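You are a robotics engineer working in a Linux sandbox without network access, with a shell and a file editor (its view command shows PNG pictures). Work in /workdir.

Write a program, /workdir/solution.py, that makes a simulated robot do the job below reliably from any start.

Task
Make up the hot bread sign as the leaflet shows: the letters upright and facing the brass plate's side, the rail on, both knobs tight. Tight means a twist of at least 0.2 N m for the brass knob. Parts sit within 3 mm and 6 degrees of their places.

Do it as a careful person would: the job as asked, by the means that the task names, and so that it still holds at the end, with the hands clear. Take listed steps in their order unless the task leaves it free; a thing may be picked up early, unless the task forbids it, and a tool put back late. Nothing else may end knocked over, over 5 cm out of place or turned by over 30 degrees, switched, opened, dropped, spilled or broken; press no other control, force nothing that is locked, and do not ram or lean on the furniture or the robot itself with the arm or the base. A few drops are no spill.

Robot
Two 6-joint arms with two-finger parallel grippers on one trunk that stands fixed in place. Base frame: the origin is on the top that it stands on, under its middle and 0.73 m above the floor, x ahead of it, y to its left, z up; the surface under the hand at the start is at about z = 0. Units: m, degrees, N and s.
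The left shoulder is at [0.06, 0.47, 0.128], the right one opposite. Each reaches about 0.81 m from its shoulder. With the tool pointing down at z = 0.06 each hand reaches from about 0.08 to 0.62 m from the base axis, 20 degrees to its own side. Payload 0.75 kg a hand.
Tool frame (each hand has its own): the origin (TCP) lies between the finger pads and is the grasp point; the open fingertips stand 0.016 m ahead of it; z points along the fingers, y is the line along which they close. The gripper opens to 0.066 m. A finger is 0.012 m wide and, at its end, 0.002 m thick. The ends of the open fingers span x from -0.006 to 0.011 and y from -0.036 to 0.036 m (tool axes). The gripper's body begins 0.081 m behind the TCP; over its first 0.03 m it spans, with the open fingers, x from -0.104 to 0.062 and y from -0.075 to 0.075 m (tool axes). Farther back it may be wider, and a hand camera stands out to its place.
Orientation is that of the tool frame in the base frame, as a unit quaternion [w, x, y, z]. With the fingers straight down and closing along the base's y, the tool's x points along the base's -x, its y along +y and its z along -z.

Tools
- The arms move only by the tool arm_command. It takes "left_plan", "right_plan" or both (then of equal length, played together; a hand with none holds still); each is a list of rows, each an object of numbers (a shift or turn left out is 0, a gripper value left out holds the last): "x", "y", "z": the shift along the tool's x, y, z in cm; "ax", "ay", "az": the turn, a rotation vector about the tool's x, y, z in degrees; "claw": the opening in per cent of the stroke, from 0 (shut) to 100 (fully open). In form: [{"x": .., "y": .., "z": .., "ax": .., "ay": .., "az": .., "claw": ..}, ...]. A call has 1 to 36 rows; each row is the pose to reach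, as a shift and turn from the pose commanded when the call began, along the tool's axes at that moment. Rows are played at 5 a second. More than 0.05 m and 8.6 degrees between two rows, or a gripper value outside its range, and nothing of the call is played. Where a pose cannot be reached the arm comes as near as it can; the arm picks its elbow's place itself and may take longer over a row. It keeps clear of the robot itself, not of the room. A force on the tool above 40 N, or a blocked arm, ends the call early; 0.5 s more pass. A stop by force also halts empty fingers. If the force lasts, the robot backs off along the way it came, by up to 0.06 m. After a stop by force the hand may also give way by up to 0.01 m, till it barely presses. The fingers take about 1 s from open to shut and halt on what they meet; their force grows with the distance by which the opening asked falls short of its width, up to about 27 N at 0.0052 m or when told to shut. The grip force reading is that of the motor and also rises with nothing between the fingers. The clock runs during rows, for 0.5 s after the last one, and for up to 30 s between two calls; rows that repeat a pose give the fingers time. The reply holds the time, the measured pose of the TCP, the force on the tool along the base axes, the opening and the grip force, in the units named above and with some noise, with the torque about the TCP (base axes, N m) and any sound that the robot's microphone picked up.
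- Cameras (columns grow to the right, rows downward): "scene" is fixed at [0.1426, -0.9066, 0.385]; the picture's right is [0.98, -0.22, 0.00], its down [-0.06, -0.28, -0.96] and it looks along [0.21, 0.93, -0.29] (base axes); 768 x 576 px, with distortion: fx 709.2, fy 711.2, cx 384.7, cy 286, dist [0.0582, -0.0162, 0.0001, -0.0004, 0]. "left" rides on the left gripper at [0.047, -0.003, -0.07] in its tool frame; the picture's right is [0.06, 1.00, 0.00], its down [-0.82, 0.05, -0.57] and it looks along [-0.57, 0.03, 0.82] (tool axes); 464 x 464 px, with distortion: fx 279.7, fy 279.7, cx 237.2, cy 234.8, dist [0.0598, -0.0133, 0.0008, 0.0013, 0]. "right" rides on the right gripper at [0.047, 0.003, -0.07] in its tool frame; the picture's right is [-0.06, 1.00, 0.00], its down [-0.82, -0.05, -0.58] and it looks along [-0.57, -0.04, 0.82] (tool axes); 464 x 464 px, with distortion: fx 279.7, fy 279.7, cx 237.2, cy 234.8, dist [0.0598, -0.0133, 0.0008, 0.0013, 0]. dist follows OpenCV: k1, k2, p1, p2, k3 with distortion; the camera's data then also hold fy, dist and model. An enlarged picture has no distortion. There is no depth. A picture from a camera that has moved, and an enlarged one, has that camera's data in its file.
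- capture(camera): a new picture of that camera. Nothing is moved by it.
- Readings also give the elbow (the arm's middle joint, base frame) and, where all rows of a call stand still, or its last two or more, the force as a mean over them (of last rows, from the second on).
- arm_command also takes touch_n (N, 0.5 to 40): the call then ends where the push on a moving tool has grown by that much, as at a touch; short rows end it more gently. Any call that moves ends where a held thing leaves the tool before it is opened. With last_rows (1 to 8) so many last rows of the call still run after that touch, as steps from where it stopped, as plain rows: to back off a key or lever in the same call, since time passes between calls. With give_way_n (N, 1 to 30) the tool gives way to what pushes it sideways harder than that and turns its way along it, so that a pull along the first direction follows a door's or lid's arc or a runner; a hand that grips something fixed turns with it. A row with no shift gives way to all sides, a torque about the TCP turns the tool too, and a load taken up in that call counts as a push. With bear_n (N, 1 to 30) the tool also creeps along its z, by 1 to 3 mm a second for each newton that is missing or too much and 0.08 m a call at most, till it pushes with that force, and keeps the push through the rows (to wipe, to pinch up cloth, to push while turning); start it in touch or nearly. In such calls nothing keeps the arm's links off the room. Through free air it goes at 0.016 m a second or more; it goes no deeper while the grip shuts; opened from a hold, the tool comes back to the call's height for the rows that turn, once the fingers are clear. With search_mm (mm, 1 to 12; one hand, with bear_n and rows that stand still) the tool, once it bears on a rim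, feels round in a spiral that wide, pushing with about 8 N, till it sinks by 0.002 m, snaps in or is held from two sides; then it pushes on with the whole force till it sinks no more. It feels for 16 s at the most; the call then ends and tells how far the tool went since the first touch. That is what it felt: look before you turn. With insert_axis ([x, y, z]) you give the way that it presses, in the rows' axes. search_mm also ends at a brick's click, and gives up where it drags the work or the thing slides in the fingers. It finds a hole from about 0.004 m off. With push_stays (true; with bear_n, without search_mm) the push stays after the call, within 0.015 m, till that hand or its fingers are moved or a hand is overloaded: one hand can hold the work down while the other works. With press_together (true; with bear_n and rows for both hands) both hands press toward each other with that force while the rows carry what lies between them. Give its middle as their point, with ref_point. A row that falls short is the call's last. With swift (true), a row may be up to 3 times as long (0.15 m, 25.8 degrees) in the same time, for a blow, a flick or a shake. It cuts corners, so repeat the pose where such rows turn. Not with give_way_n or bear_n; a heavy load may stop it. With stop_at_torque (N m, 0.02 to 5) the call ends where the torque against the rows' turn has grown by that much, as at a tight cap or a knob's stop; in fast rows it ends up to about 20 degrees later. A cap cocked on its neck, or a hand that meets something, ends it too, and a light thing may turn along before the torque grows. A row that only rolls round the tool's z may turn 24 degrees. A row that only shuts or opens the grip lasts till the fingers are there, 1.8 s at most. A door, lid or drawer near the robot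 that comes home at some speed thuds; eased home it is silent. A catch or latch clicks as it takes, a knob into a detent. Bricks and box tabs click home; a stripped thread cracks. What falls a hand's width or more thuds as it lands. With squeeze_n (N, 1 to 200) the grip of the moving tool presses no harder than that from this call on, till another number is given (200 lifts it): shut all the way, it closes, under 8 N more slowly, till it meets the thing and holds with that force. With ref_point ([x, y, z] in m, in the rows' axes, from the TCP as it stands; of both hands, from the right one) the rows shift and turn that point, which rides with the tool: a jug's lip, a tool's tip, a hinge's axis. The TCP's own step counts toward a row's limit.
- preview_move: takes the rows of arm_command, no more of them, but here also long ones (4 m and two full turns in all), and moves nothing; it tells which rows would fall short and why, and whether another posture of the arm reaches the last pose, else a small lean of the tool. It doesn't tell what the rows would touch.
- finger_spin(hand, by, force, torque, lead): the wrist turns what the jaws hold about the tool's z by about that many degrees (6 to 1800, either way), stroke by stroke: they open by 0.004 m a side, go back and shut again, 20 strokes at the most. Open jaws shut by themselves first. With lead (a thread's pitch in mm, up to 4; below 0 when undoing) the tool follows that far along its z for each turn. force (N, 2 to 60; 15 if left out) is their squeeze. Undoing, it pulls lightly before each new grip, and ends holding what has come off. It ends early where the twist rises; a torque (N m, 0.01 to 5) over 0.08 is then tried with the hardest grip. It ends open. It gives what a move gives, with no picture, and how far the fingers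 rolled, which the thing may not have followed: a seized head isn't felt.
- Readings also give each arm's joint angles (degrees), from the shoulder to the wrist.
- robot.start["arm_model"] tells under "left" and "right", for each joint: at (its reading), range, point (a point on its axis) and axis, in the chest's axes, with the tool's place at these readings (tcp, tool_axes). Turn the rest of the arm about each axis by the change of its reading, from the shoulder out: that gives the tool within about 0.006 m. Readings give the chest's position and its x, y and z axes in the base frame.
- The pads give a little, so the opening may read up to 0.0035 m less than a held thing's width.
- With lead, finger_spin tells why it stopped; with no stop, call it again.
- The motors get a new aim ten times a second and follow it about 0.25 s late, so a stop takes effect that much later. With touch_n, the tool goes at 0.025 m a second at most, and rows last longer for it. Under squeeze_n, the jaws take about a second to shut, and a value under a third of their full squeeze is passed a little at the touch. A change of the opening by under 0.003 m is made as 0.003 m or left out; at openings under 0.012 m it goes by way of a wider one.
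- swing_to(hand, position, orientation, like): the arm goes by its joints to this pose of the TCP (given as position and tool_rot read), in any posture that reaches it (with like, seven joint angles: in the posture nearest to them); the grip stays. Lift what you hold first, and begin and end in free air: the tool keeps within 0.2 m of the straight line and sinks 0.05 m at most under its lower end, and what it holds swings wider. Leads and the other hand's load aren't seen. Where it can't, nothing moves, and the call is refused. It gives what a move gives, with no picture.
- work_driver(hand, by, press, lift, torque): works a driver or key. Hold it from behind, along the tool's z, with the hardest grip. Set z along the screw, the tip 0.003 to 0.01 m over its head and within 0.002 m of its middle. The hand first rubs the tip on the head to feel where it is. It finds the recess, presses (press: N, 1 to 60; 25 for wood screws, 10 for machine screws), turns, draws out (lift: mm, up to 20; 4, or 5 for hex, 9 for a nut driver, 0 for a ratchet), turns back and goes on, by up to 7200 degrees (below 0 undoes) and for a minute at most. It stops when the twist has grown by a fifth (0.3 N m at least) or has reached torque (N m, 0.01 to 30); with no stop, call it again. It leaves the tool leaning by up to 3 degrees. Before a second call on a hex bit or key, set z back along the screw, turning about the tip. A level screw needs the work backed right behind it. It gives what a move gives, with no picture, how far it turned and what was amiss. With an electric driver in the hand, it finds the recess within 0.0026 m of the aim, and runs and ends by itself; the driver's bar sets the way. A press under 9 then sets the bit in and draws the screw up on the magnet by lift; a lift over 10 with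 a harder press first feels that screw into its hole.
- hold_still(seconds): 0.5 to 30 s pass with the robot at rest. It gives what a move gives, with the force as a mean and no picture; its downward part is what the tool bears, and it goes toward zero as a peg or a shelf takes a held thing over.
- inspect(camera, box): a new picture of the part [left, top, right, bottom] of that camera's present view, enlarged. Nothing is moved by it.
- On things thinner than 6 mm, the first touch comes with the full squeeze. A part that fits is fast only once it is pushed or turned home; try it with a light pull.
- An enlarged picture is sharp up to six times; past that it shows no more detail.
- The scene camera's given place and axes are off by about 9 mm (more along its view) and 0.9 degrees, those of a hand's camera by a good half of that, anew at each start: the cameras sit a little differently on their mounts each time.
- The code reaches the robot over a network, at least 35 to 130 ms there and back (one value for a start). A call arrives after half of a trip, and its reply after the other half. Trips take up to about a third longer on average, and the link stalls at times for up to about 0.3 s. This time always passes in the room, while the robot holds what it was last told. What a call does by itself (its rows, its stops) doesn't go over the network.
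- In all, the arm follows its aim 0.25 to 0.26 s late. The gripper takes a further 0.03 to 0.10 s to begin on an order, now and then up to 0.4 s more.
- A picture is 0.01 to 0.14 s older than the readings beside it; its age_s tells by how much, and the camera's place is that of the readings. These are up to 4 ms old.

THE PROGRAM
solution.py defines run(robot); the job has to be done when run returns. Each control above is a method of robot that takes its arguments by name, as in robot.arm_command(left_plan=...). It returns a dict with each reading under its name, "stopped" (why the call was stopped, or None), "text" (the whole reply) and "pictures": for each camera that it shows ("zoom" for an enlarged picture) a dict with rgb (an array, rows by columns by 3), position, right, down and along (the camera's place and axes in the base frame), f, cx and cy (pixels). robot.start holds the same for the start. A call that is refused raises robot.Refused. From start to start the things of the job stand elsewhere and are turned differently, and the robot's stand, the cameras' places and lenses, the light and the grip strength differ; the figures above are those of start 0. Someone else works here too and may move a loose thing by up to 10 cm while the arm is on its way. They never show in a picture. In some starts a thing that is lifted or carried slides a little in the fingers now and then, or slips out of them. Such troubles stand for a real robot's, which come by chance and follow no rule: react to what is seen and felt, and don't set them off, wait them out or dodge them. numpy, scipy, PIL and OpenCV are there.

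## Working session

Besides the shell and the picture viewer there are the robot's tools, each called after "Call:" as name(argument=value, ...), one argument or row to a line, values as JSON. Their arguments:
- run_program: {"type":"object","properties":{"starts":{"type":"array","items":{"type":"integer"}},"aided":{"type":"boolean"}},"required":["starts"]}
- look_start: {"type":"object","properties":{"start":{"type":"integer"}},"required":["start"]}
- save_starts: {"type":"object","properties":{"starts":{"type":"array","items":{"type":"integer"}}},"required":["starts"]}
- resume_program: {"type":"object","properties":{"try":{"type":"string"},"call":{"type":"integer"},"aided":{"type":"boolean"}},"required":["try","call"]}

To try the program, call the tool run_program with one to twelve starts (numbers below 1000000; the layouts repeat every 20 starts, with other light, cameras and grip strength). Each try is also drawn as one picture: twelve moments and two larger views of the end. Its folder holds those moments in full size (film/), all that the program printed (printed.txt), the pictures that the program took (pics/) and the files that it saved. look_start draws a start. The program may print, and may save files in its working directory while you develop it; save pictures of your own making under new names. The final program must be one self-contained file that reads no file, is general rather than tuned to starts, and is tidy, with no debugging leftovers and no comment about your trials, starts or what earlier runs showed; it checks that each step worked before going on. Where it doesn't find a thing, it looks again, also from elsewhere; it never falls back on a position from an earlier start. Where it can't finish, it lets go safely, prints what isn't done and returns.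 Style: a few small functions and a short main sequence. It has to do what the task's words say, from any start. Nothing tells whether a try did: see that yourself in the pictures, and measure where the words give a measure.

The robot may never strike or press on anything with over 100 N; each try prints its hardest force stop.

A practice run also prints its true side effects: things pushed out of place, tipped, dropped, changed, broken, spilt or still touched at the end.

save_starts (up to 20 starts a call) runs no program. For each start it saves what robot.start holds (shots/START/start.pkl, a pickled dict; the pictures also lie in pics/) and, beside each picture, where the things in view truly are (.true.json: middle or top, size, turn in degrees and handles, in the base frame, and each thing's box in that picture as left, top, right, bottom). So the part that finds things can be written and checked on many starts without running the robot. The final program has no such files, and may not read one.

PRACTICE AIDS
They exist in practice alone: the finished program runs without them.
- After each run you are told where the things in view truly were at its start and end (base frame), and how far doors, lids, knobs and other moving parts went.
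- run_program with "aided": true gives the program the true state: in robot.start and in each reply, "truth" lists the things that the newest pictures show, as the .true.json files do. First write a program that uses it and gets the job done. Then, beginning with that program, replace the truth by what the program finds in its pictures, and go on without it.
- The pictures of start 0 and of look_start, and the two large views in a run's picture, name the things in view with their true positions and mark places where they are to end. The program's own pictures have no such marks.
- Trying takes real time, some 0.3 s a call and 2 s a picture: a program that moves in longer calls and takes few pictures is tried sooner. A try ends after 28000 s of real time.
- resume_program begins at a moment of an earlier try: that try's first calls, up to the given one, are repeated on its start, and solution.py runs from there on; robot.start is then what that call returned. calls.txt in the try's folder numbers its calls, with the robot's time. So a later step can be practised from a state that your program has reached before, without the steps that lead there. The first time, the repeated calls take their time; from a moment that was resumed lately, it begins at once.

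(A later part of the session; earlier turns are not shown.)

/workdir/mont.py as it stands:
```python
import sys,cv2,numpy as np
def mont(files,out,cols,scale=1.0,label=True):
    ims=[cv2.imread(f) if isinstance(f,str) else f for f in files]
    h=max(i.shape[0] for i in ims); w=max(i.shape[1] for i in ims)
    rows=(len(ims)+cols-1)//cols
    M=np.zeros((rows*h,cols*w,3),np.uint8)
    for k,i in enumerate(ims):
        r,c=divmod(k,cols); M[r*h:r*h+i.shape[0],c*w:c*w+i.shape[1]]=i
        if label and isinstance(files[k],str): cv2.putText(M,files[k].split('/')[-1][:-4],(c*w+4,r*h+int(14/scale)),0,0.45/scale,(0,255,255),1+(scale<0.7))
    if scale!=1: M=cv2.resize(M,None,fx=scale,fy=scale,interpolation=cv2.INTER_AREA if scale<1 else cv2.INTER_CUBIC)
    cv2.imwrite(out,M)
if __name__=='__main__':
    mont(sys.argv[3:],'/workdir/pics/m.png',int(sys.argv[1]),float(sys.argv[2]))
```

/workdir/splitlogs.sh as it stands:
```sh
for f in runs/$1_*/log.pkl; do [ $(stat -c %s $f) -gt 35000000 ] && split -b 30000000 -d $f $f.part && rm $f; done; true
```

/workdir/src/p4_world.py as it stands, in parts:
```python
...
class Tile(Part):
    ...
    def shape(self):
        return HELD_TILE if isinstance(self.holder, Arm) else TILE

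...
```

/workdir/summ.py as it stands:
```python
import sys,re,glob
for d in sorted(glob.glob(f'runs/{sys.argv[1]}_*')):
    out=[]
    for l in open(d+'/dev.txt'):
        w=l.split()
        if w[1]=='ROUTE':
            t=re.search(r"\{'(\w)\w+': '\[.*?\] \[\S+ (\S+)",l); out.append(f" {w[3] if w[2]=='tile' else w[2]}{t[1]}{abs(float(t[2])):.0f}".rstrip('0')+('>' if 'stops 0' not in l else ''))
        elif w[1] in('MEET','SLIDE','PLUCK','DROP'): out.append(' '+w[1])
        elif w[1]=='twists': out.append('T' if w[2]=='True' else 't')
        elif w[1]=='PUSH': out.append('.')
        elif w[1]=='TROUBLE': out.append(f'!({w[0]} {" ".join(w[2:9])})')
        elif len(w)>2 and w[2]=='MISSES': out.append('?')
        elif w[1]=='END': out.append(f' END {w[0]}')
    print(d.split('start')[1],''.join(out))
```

Call:
run_program(
  starts=[405,419,420,421,422,423,424,426,430,432,436,444],
)

```text
start 405: the program ran to its end; ended at 1305 s after 1033 calls; force stops 0; side effects: none; picture: runs/051_start405/film.png
truly, at the start (base frame, m): sign base middle [0.302, -0.02, 0.048], turned -88.0 degrees; letter e tile middle [0.307, 0.395, 0.035], turned -87.0 degrees; letter q tile middle [0.309, 0.349, 0.035], turned -87.0 degrees; letter t tile middle [0.367, 0.398, 0.055], turned -87.0 degrees; letter n tile middle [0.369, 0.352, 0.055], turned -87.0 degrees; letter u tile middle [0.326, -0.305, 0.035], turned -88.0 degrees; letter p tile middle [0.327, -0.351, 0.035], turned -88.0 degrees; letter o tile middle [0.386, -0.302, 0.055], turned -88.0 degrees; letter e tile middle [0.387, -0.348, 0.055], turned -88.0 degrees; accented letter a tile middle [0.389, -0.394, 0.055], turned -88.0 degrees; sign rail middle [0.403, 0.016, 0.026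], turned -95.0 degrees; brass knob middle [0.463, 0.296, 0.013], turned 24.0 degrees; brass knob middle [0.177, -0.189, 0.013], turned -74.0 degrees; letter block middle [0.358, -0.349, 0.018], turned -88.0 degrees; letter r tile middle [0.329, -0.397, 0.035], turned -88.0 degrees; rail rest middle [0.422, 0.028, 0.009], turned -86.0 degrees
truly, at the end (base frame, m): sign base middle [0.3, -0.02, 0.048], turned -88.0 degrees; letter e tile middle [0.303, -0.175, 0.045], turned -89.0 degrees; letter q tile middle [0.299, 0.005, 0.045], turned -89.0 degrees; letter t tile middle [0.302, -0.139, 0.045], turned -89.0 degrees; letter n tile middle [0.301, -0.103, 0.045], turned -88.0 degrees; letter u tile middle [0.3, -0.031, 0.045], turned -88.0 degrees; letter p tile middle [0.296, 0.135, 0.045], turned -88.0 degrees; letter o tile middle [0.297, 0.063, 0.045], turned -88.0 degrees; letter e tile middle [0.301, -0.067, 0.045], turned -88.0 degrees; accented letter a tile middle [0.296, 0.099, 0.045], turned -88.0 degrees; sign rail middle [0.3, -0.021, 0.077], turned -89.0 degrees; brass knob middle [0.295, 0.172, 0.098], turned -18.0 degrees; brass knob middle [0.305, -0.212, 0.098], turned 1.0 degrees; letter r tile middle [0.331, -0.397, 0.035], turned -88.0 degrees; letter f tile middle [0.373, 0.306, 0.055], turned -87.0 degrees; letter block middle [0.36, -0.35, 0.018], turned -88.0 degrees
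Setback: the rail is no longer where it was

start 419: the program ran to its end; ended at 1219 s after 996 calls; force stops 0; side effects: none; picture: runs/051_start419/film.png
truly, at the start (base frame, m): sign base middle [0.245, 0.0, 0.048], turned -79.0 degrees; letter e tile middle [0.16, 0.351, 0.035], turned -62.0 degrees; letter q tile middle [0.182, 0.31, 0.035], turned -62.0 degrees; letter t tile middle [0.213, 0.379, 0.055], turned -62.0 degrees; letter n tile middle [0.235, 0.339, 0.055], turned -62.0 degrees; letter u tile middle [0.283, -0.285, 0.035], turned -113.0 degrees; letter p tile middle [0.265, -0.327, 0.035], turned -113.0 degrees; letter o tile middle [0.338, -0.309, 0.055], turned -113.0 degrees; letter e tile middle [0.32, -0.351, 0.055], turned -113.0 degrees; accented letter a tile middle [0.302, -0.393, 0.055], turned -113.0 degrees; sign rail middle [0.464, 0.093, 0.008], turned -91.0 degrees; brass knob middle [0.416, -0.288, 0.013], turned -138.0 degrees; rail rest middle [0.402, 0.06, 0.009], turned -94.0 degrees; letter r tile middle [0.246, -0.369, 0.035], turned -113.0 degrees; leaflet middle [0.607, -0.026, 0.133], turned -94.0 degrees; letter block middle [0.293, -0.339, 0.018], turned -113.0 degrees
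truly, at the end (base frame, m): sign base middle [0.242, -0.001, 0.048], turned -80.0 degrees; letter e tile middle [0.27, -0.153, 0.045], turned -80.0 degrees; letter q tile middle [0.238, 0.024, 0.045], turned -80.0 degrees; letter t tile middle [0.263, -0.118, 0.045], turned -80.0 degrees; letter n tile middle [0.257, -0.082, 0.045], turned -79.0 degrees; letter u tile middle [0.244, -0.012, 0.045], turned -79.0 degrees; letter p tile middle [0.214, 0.152, 0.045], turned -80.0 degrees; letter o tile middle [0.227, 0.081, 0.045], turned -79.0 degrees; letter e tile middle [0.25, -0.047, 0.045], turned -80.0 degrees; accented letter a tile middle [0.221, 0.116, 0.045], turned -80.0 degrees; sign rail middle [0.243, -0.001, 0.077], turned -80.0 degrees; brass knob middle [0.208, 0.188, 0.098], turned 103.0 degrees; brass knob middle [0.277, -0.19, 0.098], turned -144.0 degrees; letter r tile middle [0.249, -0.369, 0.035], turned -114.0 degrees; letter f tile middle [0.256, 0.299, 0.055], turned -62.0 degrees; letter block middle [0.295, -0.339, 0.018], turned -114.0 degrees

start 420: the program ran to its end; ended at 1290 s after 1056 calls; force stops 0; side effects: none; picture: runs/051_start420/film.png
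truly, at the start (base frame, m): sign base middle [0.291, 0.0, 0.048], turned -84.0 degrees; letter e tile middle [0.231, 0.373, 0.035], turned -67.0 degrees; letter q tile middle [0.249, 0.33, 0.035], turned -67.0 degrees; letter t tile middle [0.286, 0.396, 0.055], turned -67.0 degrees; letter n tile middle [0.304, 0.354, 0.055], turned -67.0 degrees; letter u tile middle [0.227, -0.301, 0.035], turned -85.0 degrees; letter p tile middle [0.23, -0.347, 0.035], turned -85.0 degrees; letter o tile middle [0.286, -0.296, 0.055], turned -85.0 degrees; letter e tile middle [0.29, -0.342, 0.055], turned -85.0 degrees; accented letter a tile middle [0.294, -0.388, 0.055], turned -85.0 degrees; sign rail middle [0.438, -0.004, 0.026], turned -89.0 degrees; brass knob middle [0.512, 0.215, 0.013], turned -165.0 degrees; brass knob middle [0.52, -0.388, 0.013], turned -123.0 degrees; rail rest middle [0.438, -0.004, 0.009], turned -89.0 degrees; letter block middle [0.261, -0.345, 0.018], turned -85.0 degrees; letter r tile middle [0.234, -0.393, 0.035], turned -85.0 degrees
truly, at the end (base frame, m): sign base middle [0.288, 0.0, 0.048], turned -85.0 degrees; letter e tile middle [0.302, -0.154, 0.045], turned -85.0 degrees; letter q tile middle [0.285, 0.024, 0.045], turned -85.0 degrees; letter t tile middle [0.299, -0.118, 0.045], turned -85.0 degrees; letter n tile middle [0.295, -0.083, 0.045], turned -84.0 degrees; letter u tile middle [0.289, -0.011, 0.045], turned -84.0 degrees; letter p tile middle [0.273, 0.154, 0.045], turned -85.0 degrees; letter o tile middle [0.28, 0.083, 0.045], turned -85.0 degrees; letter e tile middle [0.292, -0.047, 0.045], turned -84.0 degrees; accented letter a tile middle [0.276, 0.118, 0.045], turned -84.0 degrees; sign rail middle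 [0.288, 0.0, 0.077], turned -85.0 degrees; brass knob middle [0.27, 0.191, 0.098], turned -85.0 degrees; brass knob middle [0.306, -0.191, 0.098], turned -132.0 degrees; letter r tile middle [0.234, -0.393, 0.035], turned -85.0 degrees; letter f tile middle [0.323, 0.311, 0.055], turned -67.0 degrees; letter block middle [0.277, 0.342, 0.018], turned -67.0 degrees

start 421: the program ran to its end; ended at 1307 s after 1017 calls; force stops 0; side effects: none; picture: runs/051_start421/film.png
truly, at the start (base frame, m): sign base middle [0.266, 0.045, 0.048], turned -74.0 degrees; letter e tile middle [0.357, 0.423, 0.035], turned -90.0 degrees; letter q tile middle [0.357, 0.377, 0.035], turned -90.0 degrees; letter t tile middle [0.417, 0.423, 0.055], turned -90.0 degrees; letter n tile middle [0.417, 0.377, 0.055], turned -90.0 degrees; letter u tile middle [0.18, -0.256, 0.035], turned -81.0 degrees; letter p tile middle [0.187, -0.302, 0.035], turned -81.0 degrees; letter o tile middle [0.239, -0.247, 0.055], turned -81.0 degrees; letter e tile middle [0.246, -0.293, 0.055], turned -81.0 degrees; accented letter a tile middle [0.253, -0.338, 0.055], turned -81.0 degrees; sign rail middle [0.436, 0.031, 0.026], turned -99.0 degrees; brass knob middle [0.181, 0.416, 0.013], turned 164.0 degrees; brass knob middle [0.512, -0.254, 0.013], turned -27.0 degrees; rail rest middle [0.436, 0.031, 0.009], turned -99.0 degrees; letter f tile middle [0.417, 0.331, 0.055], turned -90.0 degrees; letter block middle [0.217, -0.297, 0.018], turned -81.0 degrees
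truly, at the end (base frame, m): sign base middle [0.267, 0.046, 0.048], turned -73.0 degrees; letter e tile middle [0.311, -0.103, 0.045], turned -73.0 degrees; letter q tile middle [0.26, 0.07, 0.045], turned -73.0 degrees; letter t tile middle [0.301, -0.068, 0.045], turned -73.0 degrees; letter n tile middle [0.291, -0.034, 0.045], turned -73.0 degrees; letter u tile middle [0.27, 0.035, 0.045], turned -74.0 degrees; letter p tile middle [0.223, 0.194, 0.045], turned -73.0 degrees; letter o tile middle [0.243, 0.126, 0.045], turned -73.0 degrees; letter e tile middle [0.281, 0.001, 0.045], turned -73.0 degrees; accented letter a tile middle [0.233, 0.16, 0.045], turned -73.0 degrees; sign rail middle [0.268, 0.046, 0.078], turned -73.0 degrees; brass knob middle [0.212, 0.23, 0.098], turned -103.0 degrees; brass knob middle [0.323, -0.138, 0.098], turned 158.0 degrees; letter a tile middle [0.357, 0.331, 0.035], turned -90.0 degrees; letter f tile middle [0.417, 0.331, 0.055], turned -90.0 degrees; letter block middle [0.388, 0.377, 0.018], turned -90.0 degrees

start 422: the program ran to its end; ended at 1147 s after 916 calls; force stops 0; side effects: none; picture: runs/051_start422/film.png
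truly, at the start (base frame, m): sign base middle [0.25, 0.021, 0.048], turned 73.0 degrees; letter e tile middle [0.307, 0.442, 0.035], turned -79.0 degrees; letter q tile middle [0.316, 0.397, 0.035], turned -79.0 degrees; letter t tile middle [0.366, 0.453, 0.055], turned -79.0 degrees; letter n tile middle [0.375, 0.408, 0.055], turned -79.0 degrees; letter u tile middle [0.376, -0.315, 0.035], turned -53.0 degrees; letter p tile middle [0.403, -0.352, 0.035], turned -53.0 degrees; letter o tile middle [0.424, -0.279, 0.055], turned -53.0 degrees; letter e tile middle [0.451, -0.316, 0.055], turned -53.0 degrees; accented letter a tile middle [0.479, -0.353, 0.055], turned -53.0 degrees; sign rail middle [0.417, 0.07, 0.026], turned -88.0 degrees; brass knob middle [0.498, 0.157, 0.013], turned 89.0 degrees; brass knob middle [0.185, -0.422, 0.013], turned 96.0 degrees; letter r tile middle [0.43, -0.388, 0.035], turned -53.0 degrees; letter block middle [0.428, -0.333, 0.018], turned -53.0 degrees; letter block middle [0.346, 0.402, 0.018], turned -79.0 degrees
truly, at the end (base frame, m): sign base middle [0.248, 0.021, 0.048], turned 74.0 degrees; letter e tile middle [0.262, 0.066, 0.045], turned 74.0 degrees; letter q tile middle [0.242, -0.003, 0.045], turned 74.0 degrees; letter t tile middle [0.283, 0.135, 0.045], turned 74.0 degrees; letter n tile middle [0.272, 0.101, 0.045], turned 74.0 degrees; letter u tile middle [0.252, 0.032, 0.045], turned 74.0 degrees; letter p tile middle [0.205, -0.128, 0.045], turned 74.0 degrees; letter o tile middle [0.226, -0.058, 0.045], turned 74.0 degrees; letter e tile middle [0.293, 0.17, 0.045], turned 74.0 degrees; accented letter a tile middle [0.215, -0.092, 0.045], turned 74.0 degrees; sign rail middle [0.248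, 0.021, 0.078], turned -106.0 degrees; brass knob middle [0.303, 0.206, 0.098], turned -151.0 degrees; brass knob middle [0.194, -0.163, 0.098], turned -22.0 degrees; letter f tile middle [0.384, 0.363, 0.055], turned -79.0 degrees; letter a tile middle [0.325, 0.352, 0.035], turned -79.0 degrees; letter block middle [0.347, 0.402, 0.018], turned -79.0 degrees
Setback: the rail is no longer where it was

start 423: the program ran to its end; ended at 1225 s after 1001 calls; force stops 0; side effects: none; picture: runs/051_start423/film.png
truly, at the start (base frame, m): sign base middle [0.232, 0.102, 0.048], turned -92.0 degrees; letter e tile middle [0.238, 0.479, 0.035], turned -93.0 degrees; letter q tile middle [0.235, 0.433, 0.035], turned -93.0 degrees; letter t tile middle [0.298, 0.476, 0.055], turned -93.0 degrees; letter n tile middle [0.295, 0.43, 0.055], turned -93.0 degrees; letter u tile middle [0.188, -0.16, 0.035], turned -99.0 degrees; letter p tile middle [0.181, -0.206, 0.035], turned -99.0 degrees; letter o tile middle [0.247, -0.17, 0.055], turned -99.0 degrees; letter e tile middle [0.24, -0.215, 0.055], turned -99.0 degrees; accented letter a tile middle [0.232, -0.261, 0.055], turned -99.0 degrees; sign rail middle [0.379, 0.06, 0.026], turned -80.0 degrees; brass knob middle [0.401, 0.536, 0.013], turned -167.0 degrees; brass knob middle [0.382, -0.205, 0.013], turned 154.0 degrees; letter block middle [0.211, -0.211, 0.018], turned -99.0 degrees; rail rest middle [0.379, 0.06, 0.009], turned -80.0 degrees; letter r tile middle [0.173, -0.251, 0.035], turned -99.0 degrees
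truly, at the end (base frame, m): sign base middle [0.229, 0.102, 0.048], turned -92.0 degrees; letter e tile middle [0.224, -0.053, 0.045], turned -92.0 degrees; letter q tile middle [0.23, 0.127, 0.045], turned -92.0 degrees; letter t tile middle [0.225, -0.017, 0.045], turned -92.0 degrees; letter n tile middle [0.226, 0.02, 0.045], turned -92.0 degrees; letter u tile middle [0.229, 0.091, 0.045], turned -92.0 degrees; letter p tile middle [0.234, 0.257, 0.045], turned -92.0 degrees; letter o tile middle [0.232, 0.185, 0.045], turned -92.0 degrees; letter e tile middle [0.227, 0.055, 0.045], turned -92.0 degrees; accented letter a tile middle [0.232, 0.221, 0.045], turned -92.0 degrees; sign rail middle [0.229, 0.103, 0.077], turned -92.0 degrees; brass knob middle [0.235, 0.294, 0.098], turned 178.0 degrees; letter f tile middle [0.294, 0.385, 0.055], turned -93.0 degrees; letter a tile middle [0.234, 0.388, 0.035], turned -93.0 degrees; letter block middle [0.267, 0.432, 0.018], turned -93.0 degrees; letter r tile middle [0.175, -0.25, 0.035], turned -99.0 degrees

start 424: the program ran to its end; ended at 1130 s after 907 calls; force stops 0; side effects: none; picture: runs/051_start424/film.png
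truly, at the start (base frame, m): sign base middle [0.232, -0.029, 0.048], turned 73.0 degrees; letter e tile middle [0.285, 0.371, 0.035], turned -71.0 degrees; letter q tile middle [0.3, 0.328, 0.035], turned -71.0 degrees; letter t tile middle [0.341, 0.391, 0.055], turned -71.0 degrees; letter n tile middle [0.357, 0.348, 0.055], turned -71.0 degrees; letter u tile middle [0.249, -0.339, 0.035], turned -58.0 degrees; letter p tile middle [0.273, -0.378, 0.035], turned -58.0 degrees; letter o tile middle [0.299, -0.307, 0.055], turned -58.0 degrees; letter e tile middle [0.324, -0.346, 0.055], turned -58.0 degrees; accented letter a tile middle [0.348, -0.385, 0.055], turned -58.0 degrees; sign rail middle [0.421, 0.023, 0.026], turned -89.0 degrees; brass knob middle [0.498, -0.085, 0.013], turned -80.0 degrees; brass knob middle [0.54, -0.297, 0.013], turned -136.0 degrees; letter block middle [0.299, -0.362, 0.018], turned -58.0 degrees; letter r tile middle [0.298, -0.417, 0.035], turned -58.0 degrees; letter block middle [0.329, 0.338, 0.018], turned -71.0 degrees
truly, at the end (base frame, m): sign base middle [0.23, -0.028, 0.048], turned 74.0 degrees; letter e tile middle [0.244, 0.017, 0.045], turned 74.0 degrees; letter q tile middle [0.223, -0.052, 0.045], turned 74.0 degrees; letter t tile middle [0.264, 0.086, 0.045], turned 74.0 degrees; letter n tile middle [0.254, 0.052, 0.045], turned 74.0 degrees; letter u tile middle [0.233, -0.017, 0.045], turned 73.0 degrees; letter p tile middle [0.187, -0.177, 0.045], turned 73.0 degrees; letter o tile middle [0.207, -0.107, 0.045], turned 74.0 degrees; letter e tile middle [0.274, 0.121, 0.045], turned 74.0 degrees; accented letter a tile middle [0.197, -0.142, 0.045], turned 74.0 degrees; sign rail middle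 [0.23, -0.028, 0.078], turned -107.0 degrees; brass knob middle [0.284, 0.156, 0.098], turned -139.0 degrees; brass knob middle [0.176, -0.212, 0.098], turned -50.0 degrees; letter r tile middle [0.298, -0.417, 0.035], turned -58.0 degrees; letter block middle [0.299, -0.362, 0.018], turned -58.0 degrees; letter f tile middle [0.372, 0.305, 0.055], turned -70.0 degrees

start 426: the program ran to its end; ended at 1475 s after 1176 calls; force stops 0; side effects: none; picture: runs/051_start426/film.png
truly, at the start (base frame, m): sign base middle [0.331, -0.004, 0.048], turned -91.0 degrees; letter e tile middle [0.213, 0.376, 0.035], turned -74.0 degrees; letter q tile middle [0.226, 0.332, 0.035], turned -74.0 degrees; letter t tile middle [0.27, 0.393, 0.055], turned -74.0 degrees; letter n tile middle [0.283, 0.349, 0.055], turned -74.0 degrees; letter u tile middle [0.22, -0.342, 0.035], turned -104.0 degrees; letter p tile middle [0.209, -0.387, 0.035], turned -104.0 degrees; letter o tile middle [0.278, -0.357, 0.055], turned -104.0 degrees; letter e tile middle [0.267, -0.402, 0.055], turned -104.0 degrees; accented letter a tile middle [0.256, -0.446, 0.055], turned -104.0 degrees; sign rail middle [0.429, -0.025, 0.026], turned -87.0 degrees; brass knob middle [0.143, -0.003, 0.013], turned -7.0 degrees; brass knob middle [0.45, -0.362, 0.013], turned -107.0 degrees; letter r tile middle [0.198, -0.431, 0.035], turned -104.0 degrees; letter block middle [0.239, -0.394, 0.018], turned -104.0 degrees; rail rest middle [0.429, -0.025, 0.009], turned -87.0 degrees
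truly, at the end (base frame, m): sign base middle [0.328, -0.004, 0.048], turned -91.0 degrees; letter e tile middle [0.326, -0.16, 0.045], turned -91.0 degrees; letter q tile middle [0.328, 0.02, 0.045], turned -91.0 degrees; letter t tile middle [0.326, -0.123, 0.045], turned -91.0 degrees; letter n tile middle [0.327, -0.087, 0.045], turned -91.0 degrees; letter u tile middle [0.328, -0.015, 0.045], turned -91.0 degrees; letter p tile middle [0.329, 0.151, 0.045], turned -91.0 degrees; letter o tile middle [0.329, 0.078, 0.045], turned -91.0 degrees; letter e tile middle [0.327, -0.051, 0.045], turned -91.0 degrees; accented letter a tile middle [0.329, 0.114, 0.045], turned -91.0 degrees; sign rail middle [0.328, -0.003, 0.077], turned -91.0 degrees; brass knob middle [0.33, 0.188, 0.098], turned -87.0 degrees; brass knob middle [0.326, -0.196, 0.098], turned 7.0 degrees; letter f tile middle [0.297, 0.305, 0.055], turned -74.0 degrees; letter block middle [0.256, 0.34, 0.018], turned -74.0 degrees; letter r tile middle [0.198, -0.431, 0.035], turned -104.0 degrees
Setback: the rail is no longer where it was
Setback: the knob is no longer where it was

start 430: the program ran to its end; ended at 1480 s after 1147 calls; force stops 0; side effects: none; picture: runs/051_start430/film.png
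truly, at the start (base frame, m): sign base middle [0.21, 0.089, 0.048], turned 85.0 degrees; letter e tile middle [0.231, 0.483, 0.035], turned -106.0 degrees; letter q tile middle [0.219, 0.439, 0.035], turned -106.0 degrees; letter t tile middle [0.289, 0.467, 0.055], turned -106.0 degrees; letter n tile middle [0.276, 0.423, 0.055], turned -106.0 degrees; letter u tile middle [0.107, -0.211, 0.035], turned -103.0 degrees; letter p tile middle [0.097, -0.256, 0.035], turned -103.0 degrees; letter o tile middle [0.165, -0.225, 0.055], turned -103.0 degrees; letter e tile middle [0.155, -0.27, 0.055], turned -103.0 degrees; accented letter a tile middle [0.145, -0.315, 0.055], turned -103.0 degrees; sign rail middle [0.415, 0.058, 0.013], turned -95.0 degrees; brass knob middle [0.368, 0.38, 0.013], turned -139.0 degrees; brass knob middle [0.253, -0.33, 0.013], turned 149.0 degrees; rail rest middle [0.346, 0.068, 0.009], turned -89.0 degrees; leaflet middle [0.555, 0.131, 0.133], turned -88.0 degrees; letter block middle [0.126, -0.263, 0.018], turned -103.0 degrees
truly, at the end (base frame, m): sign base middle [0.209, 0.089, 0.048], turned 86.0 degrees; letter e tile middle [0.213, 0.136, 0.045], turned 86.0 degrees; letter q tile middle [0.207, 0.064, 0.045], turned 86.0 degrees; letter t tile middle [0.219, 0.208, 0.045], turned 86.0 degrees; letter n tile middle [0.216, 0.172, 0.045], turned 86.0 degrees; letter u tile middle [0.21, 0.1, 0.045], turned 86.0 degrees; letter p tile middle [0.197, -0.065, 0.045], turned 86.0 degrees; letter o tile middle [0.203, 0.007, 0.045], turned 85.0 degrees; letter e tile middle [0.221, 0.244, 0.045], turned 86.0 degrees; accented letter a tile middle [0.2, -0.029, 0.045], turned 85.0 degrees; sign rail middle [0.209,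 0.088, 0.077], turned -94.0 degrees; brass knob middle [0.224, 0.281, 0.098], turned 80.0 degrees; brass knob middle [0.194, -0.102, 0.098], turned 94.0 degrees; letter f tile middle [0.265, 0.378, 0.055], turned -106.0 degrees; letter a tile middle [0.207, 0.394, 0.035], turned -106.0 degrees; letter block middle [0.249, 0.43, 0.018], turned -106.0 degrees
Setback: the knob is no longer where it was

start 432: the program ran to its end; ended at 1280 s after 987 calls; force stops 0; side effects: none; picture: runs/051_start432/film.png
truly, at the start (base frame, m): sign base middle [0.276, -0.008, 0.048], turned -89.0 degrees; letter e tile middle [0.204, 0.417, 0.035], turned -74.0 degrees; letter q tile middle [0.217, 0.373, 0.035], turned -74.0 degrees; letter t tile middle [0.262, 0.434, 0.055], turned -74.0 degrees; letter n tile middle [0.274, 0.39, 0.055], turned -74.0 degrees; letter u tile middle [0.21, -0.319, 0.035], turned -88.0 degrees; letter p tile middle [0.212, -0.365, 0.035], turned -88.0 degrees; letter o tile middle [0.27, -0.317, 0.055], turned -88.0 degrees; letter e tile middle [0.272, -0.362, 0.055], turned -88.0 degrees; accented letter a tile middle [0.274, -0.408, 0.055], turned -88.0 degrees; sign rail middle [0.172, -0.028, 0.008], turned 89.0 degrees; brass knob middle [0.357, 0.268, 0.013], turned -25.0 degrees; brass knob middle [0.495, -0.268, 0.013], turned -13.0 degrees; rail rest middle [0.38, 0.02, 0.009], turned -90.0 degrees; leaflet middle [0.532, 0.034, 0.133], turned -91.0 degrees; letter block middle [0.243, -0.364, 0.018], turned -88.0 degrees
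truly, at the end (base frame, m): sign base middle [0.273, -0.006, 0.048], turned -89.0 degrees; letter e tile middle [0.276, -0.161, 0.045], turned -89.0 degrees; letter q tile middle [0.272, 0.019, 0.045], turned -88.0 degrees; letter t tile middle [0.275, -0.124, 0.045], turned -89.0 degrees; letter n tile middle [0.275, -0.089, 0.045], turned -88.0 degrees; letter u tile middle [0.273, -0.017, 0.045], turned -89.0 degrees; letter p tile middle [0.27, 0.149, 0.045], turned -89.0 degrees; letter o tile middle [0.271, 0.078, 0.045], turned -89.0 degrees; letter e tile middle [0.273, -0.052, 0.045], turned -89.0 degrees; accented letter a tile middle [0.271, 0.114, 0.045], turned -89.0 degrees; sign rail middle [0.273, -0.005, 0.077], turned 91.0 degrees; brass knob middle [0.27, 0.186, 0.098], turned 165.0 degrees; brass knob middle [0.277, -0.198, 0.098], turned 3.0 degrees; letter r tile middle [0.215, -0.411, 0.035], turned -88.0 degrees; letter f tile middle [0.288, 0.346, 0.055], turned -74.0 degrees; letter block middle [0.247, 0.382, 0.018], turned -74.0 degrees

start 436: the program ran to its end; ended at 1207 s after 929 calls; force stops 0; side effects: none; picture: runs/051_start436/film.png
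truly, at the start (base frame, m): sign base middle [0.215, 0.05, 0.048], turned 72.0 degrees; letter e tile middle [0.377, 0.428, 0.035], turned -77.0 degrees; letter q tile middle [0.387, 0.383, 0.035], turned -77.0 degrees; letter t tile middle [0.435, 0.442, 0.055], turned -77.0 degrees; letter n tile middle [0.446, 0.397, 0.055], turned -77.0 degrees; letter u tile middle [0.257, -0.235, 0.035], turned -104.0 degrees; letter p tile middle [0.246, -0.279, 0.035], turned -104.0 degrees; letter o tile middle [0.315, -0.249, 0.055], turned -104.0 degrees; letter e tile middle [0.304, -0.294, 0.055], turned -104.0 degrees; accented letter a tile middle [0.293, -0.338, 0.055], turned -104.0 degrees; sign rail middle [0.419, 0.039, 0.026], turned -93.0 degrees; brass knob middle [0.185, 0.37, 0.013], turned 18.0 degrees; brass knob middle [0.574, -0.258, 0.013], turned -48.0 degrees; rail rest middle [0.419, 0.039, 0.009], turned -93.0 degrees; letter r tile middle [0.235, -0.324, 0.035], turned -104.0 degrees; letter block middle [0.275, -0.287, 0.018], turned -104.0 degrees
truly, at the end (base frame, m): sign base middle [0.212, 0.05, 0.048], turned 73.0 degrees; letter e tile middle [0.226, 0.095, 0.045], turned 73.0 degrees; letter q tile middle [0.205, 0.025, 0.045], turned 73.0 degrees; letter t tile middle [0.248, 0.163, 0.045], turned 73.0 degrees; letter n tile middle [0.237, 0.128, 0.045], turned 72.0 degrees; letter u tile middle [0.216, 0.06, 0.045], turned 72.0 degrees; letter p tile middle [0.166, -0.098, 0.045], turned 73.0 degrees; letter o tile middle [0.187, -0.029, 0.045], turned 73.0 degrees; letter e tile middle [0.259, 0.198, 0.045], turned 73.0 degrees; accented letter a tile middle [0.177, -0.064, 0.045], turned 73.0 degrees; sign rail middle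 [0.211, 0.05, 0.077], turned -108.0 degrees; brass knob middle [0.269, 0.233, 0.098], turned -43.0 degrees; brass knob middle [0.155, -0.133, 0.098], turned 48.0 degrees; letter r tile middle [0.235, -0.324, 0.035], turned -104.0 degrees; letter a tile middle [0.398, 0.338, 0.035], turned -77.0 degrees; letter f tile middle [0.456, 0.352, 0.055], turned -77.0 degrees
Setback: the knob is no longer where it was

start 444: the program ran to its end; ended at 1250 s after 976 calls; force stops 0; side effects: none; picture: runs/051_start444/film.png
truly, at the start (base frame, m): sign base middle [0.232, -0.029, 0.048], turned 73.0 degrees; letter e tile middle [0.285, 0.371, 0.035], turned -71.0 degrees; letter q tile middle [0.3, 0.328, 0.035], turned -71.0 degrees; letter t tile middle [0.342, 0.391, 0.055], turned -71.0 degrees; letter n tile middle [0.357, 0.348, 0.055], turned -71.0 degrees; letter u tile middle [0.248, -0.339, 0.035], turned -58.0 degrees; letter p tile middle [0.273, -0.378, 0.035], turned -58.0 degrees; letter o tile middle [0.299, -0.307, 0.055], turned -58.0 degrees; letter e tile middle [0.324, -0.346, 0.055], turned -58.0 degrees; accented letter a tile middle [0.348, -0.385, 0.055], turned -58.0 degrees; sign rail middle [0.421, 0.022, 0.026], turned -89.0 degrees; brass knob middle [0.498, -0.085, 0.013], turned -80.0 degrees; brass knob middle [0.54, -0.297, 0.013], turned -136.0 degrees; rail rest middle [0.421, 0.022, 0.009], turned -89.0 degrees; letter a tile middle [0.316, 0.285, 0.035], turned -71.0 degrees; letter r tile middle [0.298, -0.417, 0.035], turned -58.0 degrees
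truly, at the end (base frame, m): sign base middle [0.227, -0.033, 0.048], turned 73.0 degrees; letter e tile middle [0.241, 0.012, 0.045], turned 73.0 degrees; letter q tile middle [0.22, -0.057, 0.045], turned 73.0 degrees; letter t tile middle [0.262, 0.081, 0.045], turned 73.0 degrees; letter n tile middle [0.251, 0.046, 0.045], turned 74.0 degrees; letter u tile middle [0.231, -0.022, 0.045], turned 73.0 degrees; letter p tile middle [0.183, -0.181, 0.045], turned 73.0 degrees; letter o tile middle [0.203, -0.112, 0.045], turned 73.0 degrees; letter e tile middle [0.273, 0.115, 0.045], turned 73.0 degrees; sign rail middle [0.227, -0.032, 0.078], turned -107.0 degrees; brass knob middle [0.282, 0.151, 0.098], turned -161.0 degrees; letter r tile middle [0.298, -0.417, 0.035], turned -58.0 degrees; letter block middle [0.299, -0.362, 0.018], turned -58.0 degrees; letter f tile middle [0.372, 0.304, 0.055], turned -70.0 degrees; letter block middle [0.329, 0.338, 0.018], turned -70.0 degrees; letter a tile middle [0.315, 0.284, 0.035], turned -70.0 degrees
Setback: the knob is no longer where it was
```

```bash
cd /workdir; export OMP_NUM_THREADS=1 OPENBLAS_NUM_THREADS=1; bash splitlogs.sh 051 >/dev/null 2>&1; python3 summ.py 051; cat hid.py; cat hid2.py; df -h /workdir | tail -1; ls runs/051_start444 | grep -v "^[fp][0-9]"; ls runs/051_start444/film
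```

```text
405 ? Pr>?. Pl.. Ãr>??. Ãl.. Or22??.. Ql12?.. Ur??... Er.. Nl>. Nr.. Tl>????. Tr.. El>??. Er..? raill?!(543 the rail is no longer where it) raill.. knobr..tttttttTtT knobl..tttttttTT END 1033
419  Pr>?. Pl.. Ãr>??. Ãl.. Or22??.. Ql?.. Ur??.. Er... Nl22.. Tl>??. Tr.. El>??. Er.. raill.. knobr..tttttttTT knobl..tttttttTT END 996
420  Pr>?. Pl.. Ãr>??. Ãl.. Or22??... Ql?.. Ur??.. Er.. Nl22.. Tl>??. Tr.. El>??. Er.. raill.. knobr..tttttttTT knobl..tttttttTT END 1056
421  Pr>?. Pl.. Ãr>??. Ãl.. Or>??. Ol.. Ql??.. Ur12??.. Er12?.. Nl12?.. Tl22?.. El>??. Er.. raill.. knobr..tttttttTTT knobl2>. knobl..tttttttTT END 1017
422  Pr?.. Ãr????.. Or??.. Ql?.. Ur12?.. El????.. Nl.. Tl????.. Er>?. El.. raill..?!(448 the rail is no longer where it) knobr2>. knobr..tttttttT knobl..tttttttTT END 916
423  Pr>?. Pl.. Ãr>??. Ãl.. Or>??. Ol.. Ql?.. Ur22??.. Er12?..... Nl?.. Tl12?.. El12??.. raill.. knobr..tttttttTT knobl..tttttttTtT END 1001
424  Pr?.. Ãr????.. Or??.. Ql12?.. Ur?.. El????.. Nl.. Tl????.. Er>?. El.. raill.. knobr..tttttttTT knobr25>. knobl..tttttttTT END 907
426  Pr>?. Pl.. Ãr>??. Ãl.. Or>??. Ol.. Ql12?.. Ur12??.. Er.. Nl>?. Nr.. Tl>???. Tr.. El>??. Er.. MEET?!(670 the rail is no longer where it) raill.. knobr?!(733 the knob is no longer where it)? knobr..tttttttT knobl..tttttttTtT END 1176
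430  Pr>?. Pr.. Ãr>??. Ãr12... Or>??. Ol.. Ql>?. Ql.. Ur>??. Ul.. El???.. Nl?.. Tl????.. Er>. El.. MEET?. raill.. knobr?!(692 the knob is no longer where it)?? knobr..tttttttT knobl..tttttttTT END 1147
432  Pr>?. Pl.. Ãr>??. Ãl12.. Or22??.. Ql?.. Ur??.. Er.. Nl22?.. Tl>??????. Tr.. El12>??????. Er.. raill.. knobr..tttttttTT knobl..tttttttTT END 987
436  Pr?.. Ãr????.. Or??... Ql?.. Ur12?.. El????.. Nl.. Tl????.. Er>. El.. raill.. knobr?!(448 the knob is no longer where it)??? knobr..tttttttTT knobl..tttttttTT END 929
444  Pr?.. Ãr????.. Or??... Ql12?.. Ur?... El????.. Nl.. Tl????.. Er>?. El.. raill.. knobr..tttttttTT knobr25>. knobl?!(739 the knob is no longer where it) knobl..tttttttTT END 976
import sys,glob,json,cv2,numpy as np
from mont import mont
B={'241':(.265,.044,-74),'245':(.3,-.02,-88),'253':(.268,-.029,-96),'257':(.201,.031,-84),'259':(.244,0,-80),'1042':(.249,.022,74),'70018':(.272,-.005,-86)}
out=[]
for s,(x,y,a) in B.items():
    ax=np.array([np.cos(np.radians(a)),np.sin(np.radians(a)),0]); p=np.array([x,y,.045])+.155*ax
    best=None
    for f in sorted(glob.glob(f'runs/043_start{s}/pics/*t.json'),key=lambda f:int(f.split('/')[-1].split('_')[0])):
        c=json.load(open(f)); d=p-np.array(c['position']); r=np.linalg.norm(d)
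        if abs(c['position'][2]-.29)<.02 and d@c['along']/r>.82 and .1<np.linalg.norm(d[:2])<.21 and abs(d@ax)<.12: best=f
    im=cv2.imread(best[:-5]+'.png'); cv2.putText(im,s+' '+best.split('/')[-1][:-5],(4,455),0,.6,(0,255,255),2); out.append(im)
f=sorted(glob.glob('runs/043_start241/pics/*right.png'),key=lambda f:int(f.split('/')[-1].split('_')[0]))[-1]
im=cv2.imread(f); cv2.putText(im,'241 '+f.split('/')[-1],(4,455),0,.6,(0,255,255),2); out.append(im)
mont(out,'pics/m.png',4,.85)
import sys,glob,json,cv2,numpy as np
from mont import mont
B={'245':(.3,-.02,-88),'253':(.268,-.029,-96),'1042':(.249,.022,74)}
out=[]; num=lambda f:int(f.split('/')[-1].split('_')[0])
for s,(x,y,a) in B.items():
    ax=np.array([np.cos(np.radians(a)),np.sin(np.radians(a)),0]); p=np.array([x,y,.045])-.025*ax
    best=None
    for f in sorted(glob.glob(f'runs/043_start{s}/pics/*t.json'),key=num):
        c=json.load(open(f)); d=p-np.array(c['position']); r=np.linalg.norm(d)
        if abs(c['position'][2]-.29)<.02 and d@c['along']/r>.82 and .1<np.linalg.norm(d[:2])<.23 and abs(d@c['right'])<.05: best=f
    im=cv2.imread(best[:-5]+'.png'); cv2.putText(im,s+' '+best.split('/')[-1][:-5],(4,455),0,.8,(0,255,255),2); out.append(im)
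for f in [f for f in sorted(glob.glob('runs/043_start241/pics/*t.png'),key=num) if 580<num(f)<640][:9]:
    im=cv2.imread(f); cv2.putText(im,'241 '+f.split('/')[-1],(4,455),0,.8,(0,255,255),2); out.append(im)
mont(out,'pics/m.png',6,.56)
/dev/vda        252G   19G   63G  24% /
calls.txt
dev.txt
film
film.png
log.pkl.part00
log.pkl.part01
pics
printed.txt
solution.py
00_0s.png
01_41s.png
02_96s.png
03_144s.png
04_205s.png
05_293s.png
06_454s.png
07_626s.png
08_770s.png
09_912s.png
10_1127s.png
11_1250s.png
```

```bash
cd /workdir && for s in runs/051_*; do echo $s; grep "twists True" $s/dev.txt | cut -c1-140; done
```

```text
runs/051_start405
790 twists True [23, 35, 43] 0.0243
806 twists True [39, 38, 30] 0.0243
1016 twists True [31, 17, 26] 0.0243
1023 twists True [35, 19, 29] 0.0239
runs/051_start419
770 twists True [26, 20, 36] 0.0242
777 twists True [30, 16, 45] 0.0241
977 twists True [15, 45, 45, 17] 0.0245
986 twists True [43, 20, 32] 0.0241
runs/051_start420
832 twists True [32, 32, 17] 0.0248
840 twists True [42, 26, 26] 0.024
1039 twists True [44, 27, 7] 0.0245
1046 twists True [42, 20, 31] 0.024
runs/051_start421
745 twists True [7, 40, 23, 18] 0.0241
756 twists True [22, 29, 16] 0.0235
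766 twists True [28, 33, 29] 0.023
1000 twists True [16, 29, 5, 29] 0.0241
1009 twists True [22, 12, 34] 0.0241
runs/051_start422
692 twists True [28, 47, 30] 0.025
895 twists True [17, 42, 37, 12] 0.0242
906 twists True [36, 21, 29] 0.0242
runs/051_start423
754 twists True [22, 26, 43] 0.0244
761 twists True [35, 19, 29] 0.0241
972 twists True [21, 28, 48] 0.0244
991 twists True [29, 37, 18] 0.0244
runs/051_start424
648 twists True [31, 38, 18] 0.0244
657 twists True [47, 35, 18] 0.0242
886 twists True [27, 21, 20] 0.0244
897 twists True [40, 20, 36] 0.0241
runs/051_start426
960 twists True [33, 40, 44] 0.0243
1154 twists True [21, 38, 50] 0.0243
1168 twists True [26, 20] 0.0234
runs/051_start430
932 twists True [31, 39, 44] 0.0245
1132 twists True [20, 21, 30] 0.0245
1139 twists True [28, 17, 28] 0.0241
runs/051_start432
755 twists True [20, 13, 28] 0.0242
762 twists True [28, 10, 29] 0.0245
966 twists True [-4, 5, 0, 3, 8, 2, 9, 1, 6, 35, 38, 21] 0.0242
977 twists True [47, 20, 25] 0.0242
runs/051_start436
684 twists True [0, 0, -2, 7, 10, 9, 7, 4, 10, 11, 10, 34, 19, 14] 0.0245
697 twists True [42, 36, 15] 0.0245
910 twists True [40, 35, 15] 0.0245
919 twists True [41, 23, 19] 0.024
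runs/051_start444
694 twists True [13, 27, 38, 6] 0.0246
705 twists True [32, 27, 27] 0.0243
958 twists True [17, 40, 38, 11] 0.0243
966 twists True [32, 17, 14] 0.0246
```

```bash
cd /workdir && python3 - <<'E'
import cv2,numpy as np
out=[]
for s in (423,444):
    a=cv2.imread(f'runs/051_start{s}/film.png'); print(a.shape)
    out.append(a[-int(a.shape[1]/2*.75)-10:])
cv2.imwrite('pics/m.png',np.vstack(out))
E
grep "let go at" runs/051_start444/dev.txt | cut -c1-90 | head -14; tail -4 runs/051_start423/dev.txt | cut -c1-140; grep "sees knob" runs/051_start423/dev.txt | awk '$1>755 && $1<770' | cut -c1-140;  grep "sees knob" runs/051_start444/dev.txt | awk '$1>700 && $1<712' | cut -c1-140
```

```text
(1000, 1280, 3)
(1000, 1280, 3)
128 let go at [-154.3 -0.2 15.8] [-0.2 -0.4 0.1] [(0.0081, [0.4, -2.1, 15.3])]
160 let go at [-118.5 -0.1 15.6] [-0. 0.1 -0.1] [(0.008, [3.3, 3.0, 12.1])]
205 let go at [-83.2 0.1 15.9] [0.1 0. 0.1] [(0.0083, [-0.4, 3.8, 17.2])]
240 let go at [-25.2 0.7 16.1] [0. 0.2 0.3] [(0.0083, [3.0, -8.1, 11.7])]
289 let go at [11.1 0.1 16.2] [0.1 0.2 0.1] [(0.0079, [2.2, 4.7, 11.5])]
324 let go at [47.4 0.6 15.8] [0.1 -0.2 0.1] [(0.0079, [4.3, -13.6, 14.6])]
360 let go at [83.3 0.4 15.9] [-0.2 0.2 0. ] [(0.0079, [1.2, -6.8, 12.1])]
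387 let go at [118.7 0.5 16.4] [0.2 -0. -0.2] [(0.0081, [3.3, -5.1, 11.9])]
417 let go at [2.7 89.1 -0.5] [0.1 -0.1 17.1] [(0.0081, [-0.4, 4.2, 10.3])]
450 let go at [155.1 -0.2 16.4] [-0.1 0.1 0.1] [(0.0079, [4.1, -3.9, 15.7])]
483 let go at [0.1 -0.2 70.1] [-0.2 0.1 0.1] [(0.0256, [4.2, -5.9, 15.7]), (0.0256, [-1.4,
514 let go at [-192.3 0.4 91.1] [0.8 0.3 0.1] [(0.0244, [0.6, 5.3, 15.9])]
728 let go at [7.8 86.6 -0.9] [0.1 -0.1 -72.4] [(0.0245, [-1.0, -2.8, 7.6])]
793 let go at [192.6 0.4 91.4] [-0.3 1.2 -150.1] [(0.0245, [2.7, -5.8, 14.4])]
986 settle 2 [array([0.35, -0.06, 0.18])]
991 twists True [29, 37, 18] 0.0244
994 l sees knob 0.94/76 d[0.5 0.2 -0.1] [0.1 0. 0. ] -> [-192. 0. 84.8] [0. 0.1 123.1]
1001 END real 1725 cpu 74
756 r sees knob 0.97/78 d[0.3 0.1 -0.2] [0.1 0.1 -0. ] -> [192. -0. 85.5] [0. 0.1 -79.3]
764 r sees knob 0.86/76 d[-0.1 0.1 0.1] [0. 0.1 -0. ] -> [192. 0. 85.4] [0. 0.1 -79.3]
708 r sees knob 0.74/76 0.85/76 d[1.1 -0. -1.1] [0. 0.1 -0.1] -> [-192.1 -0. 84.7] [0. 0.1 93.8]
```

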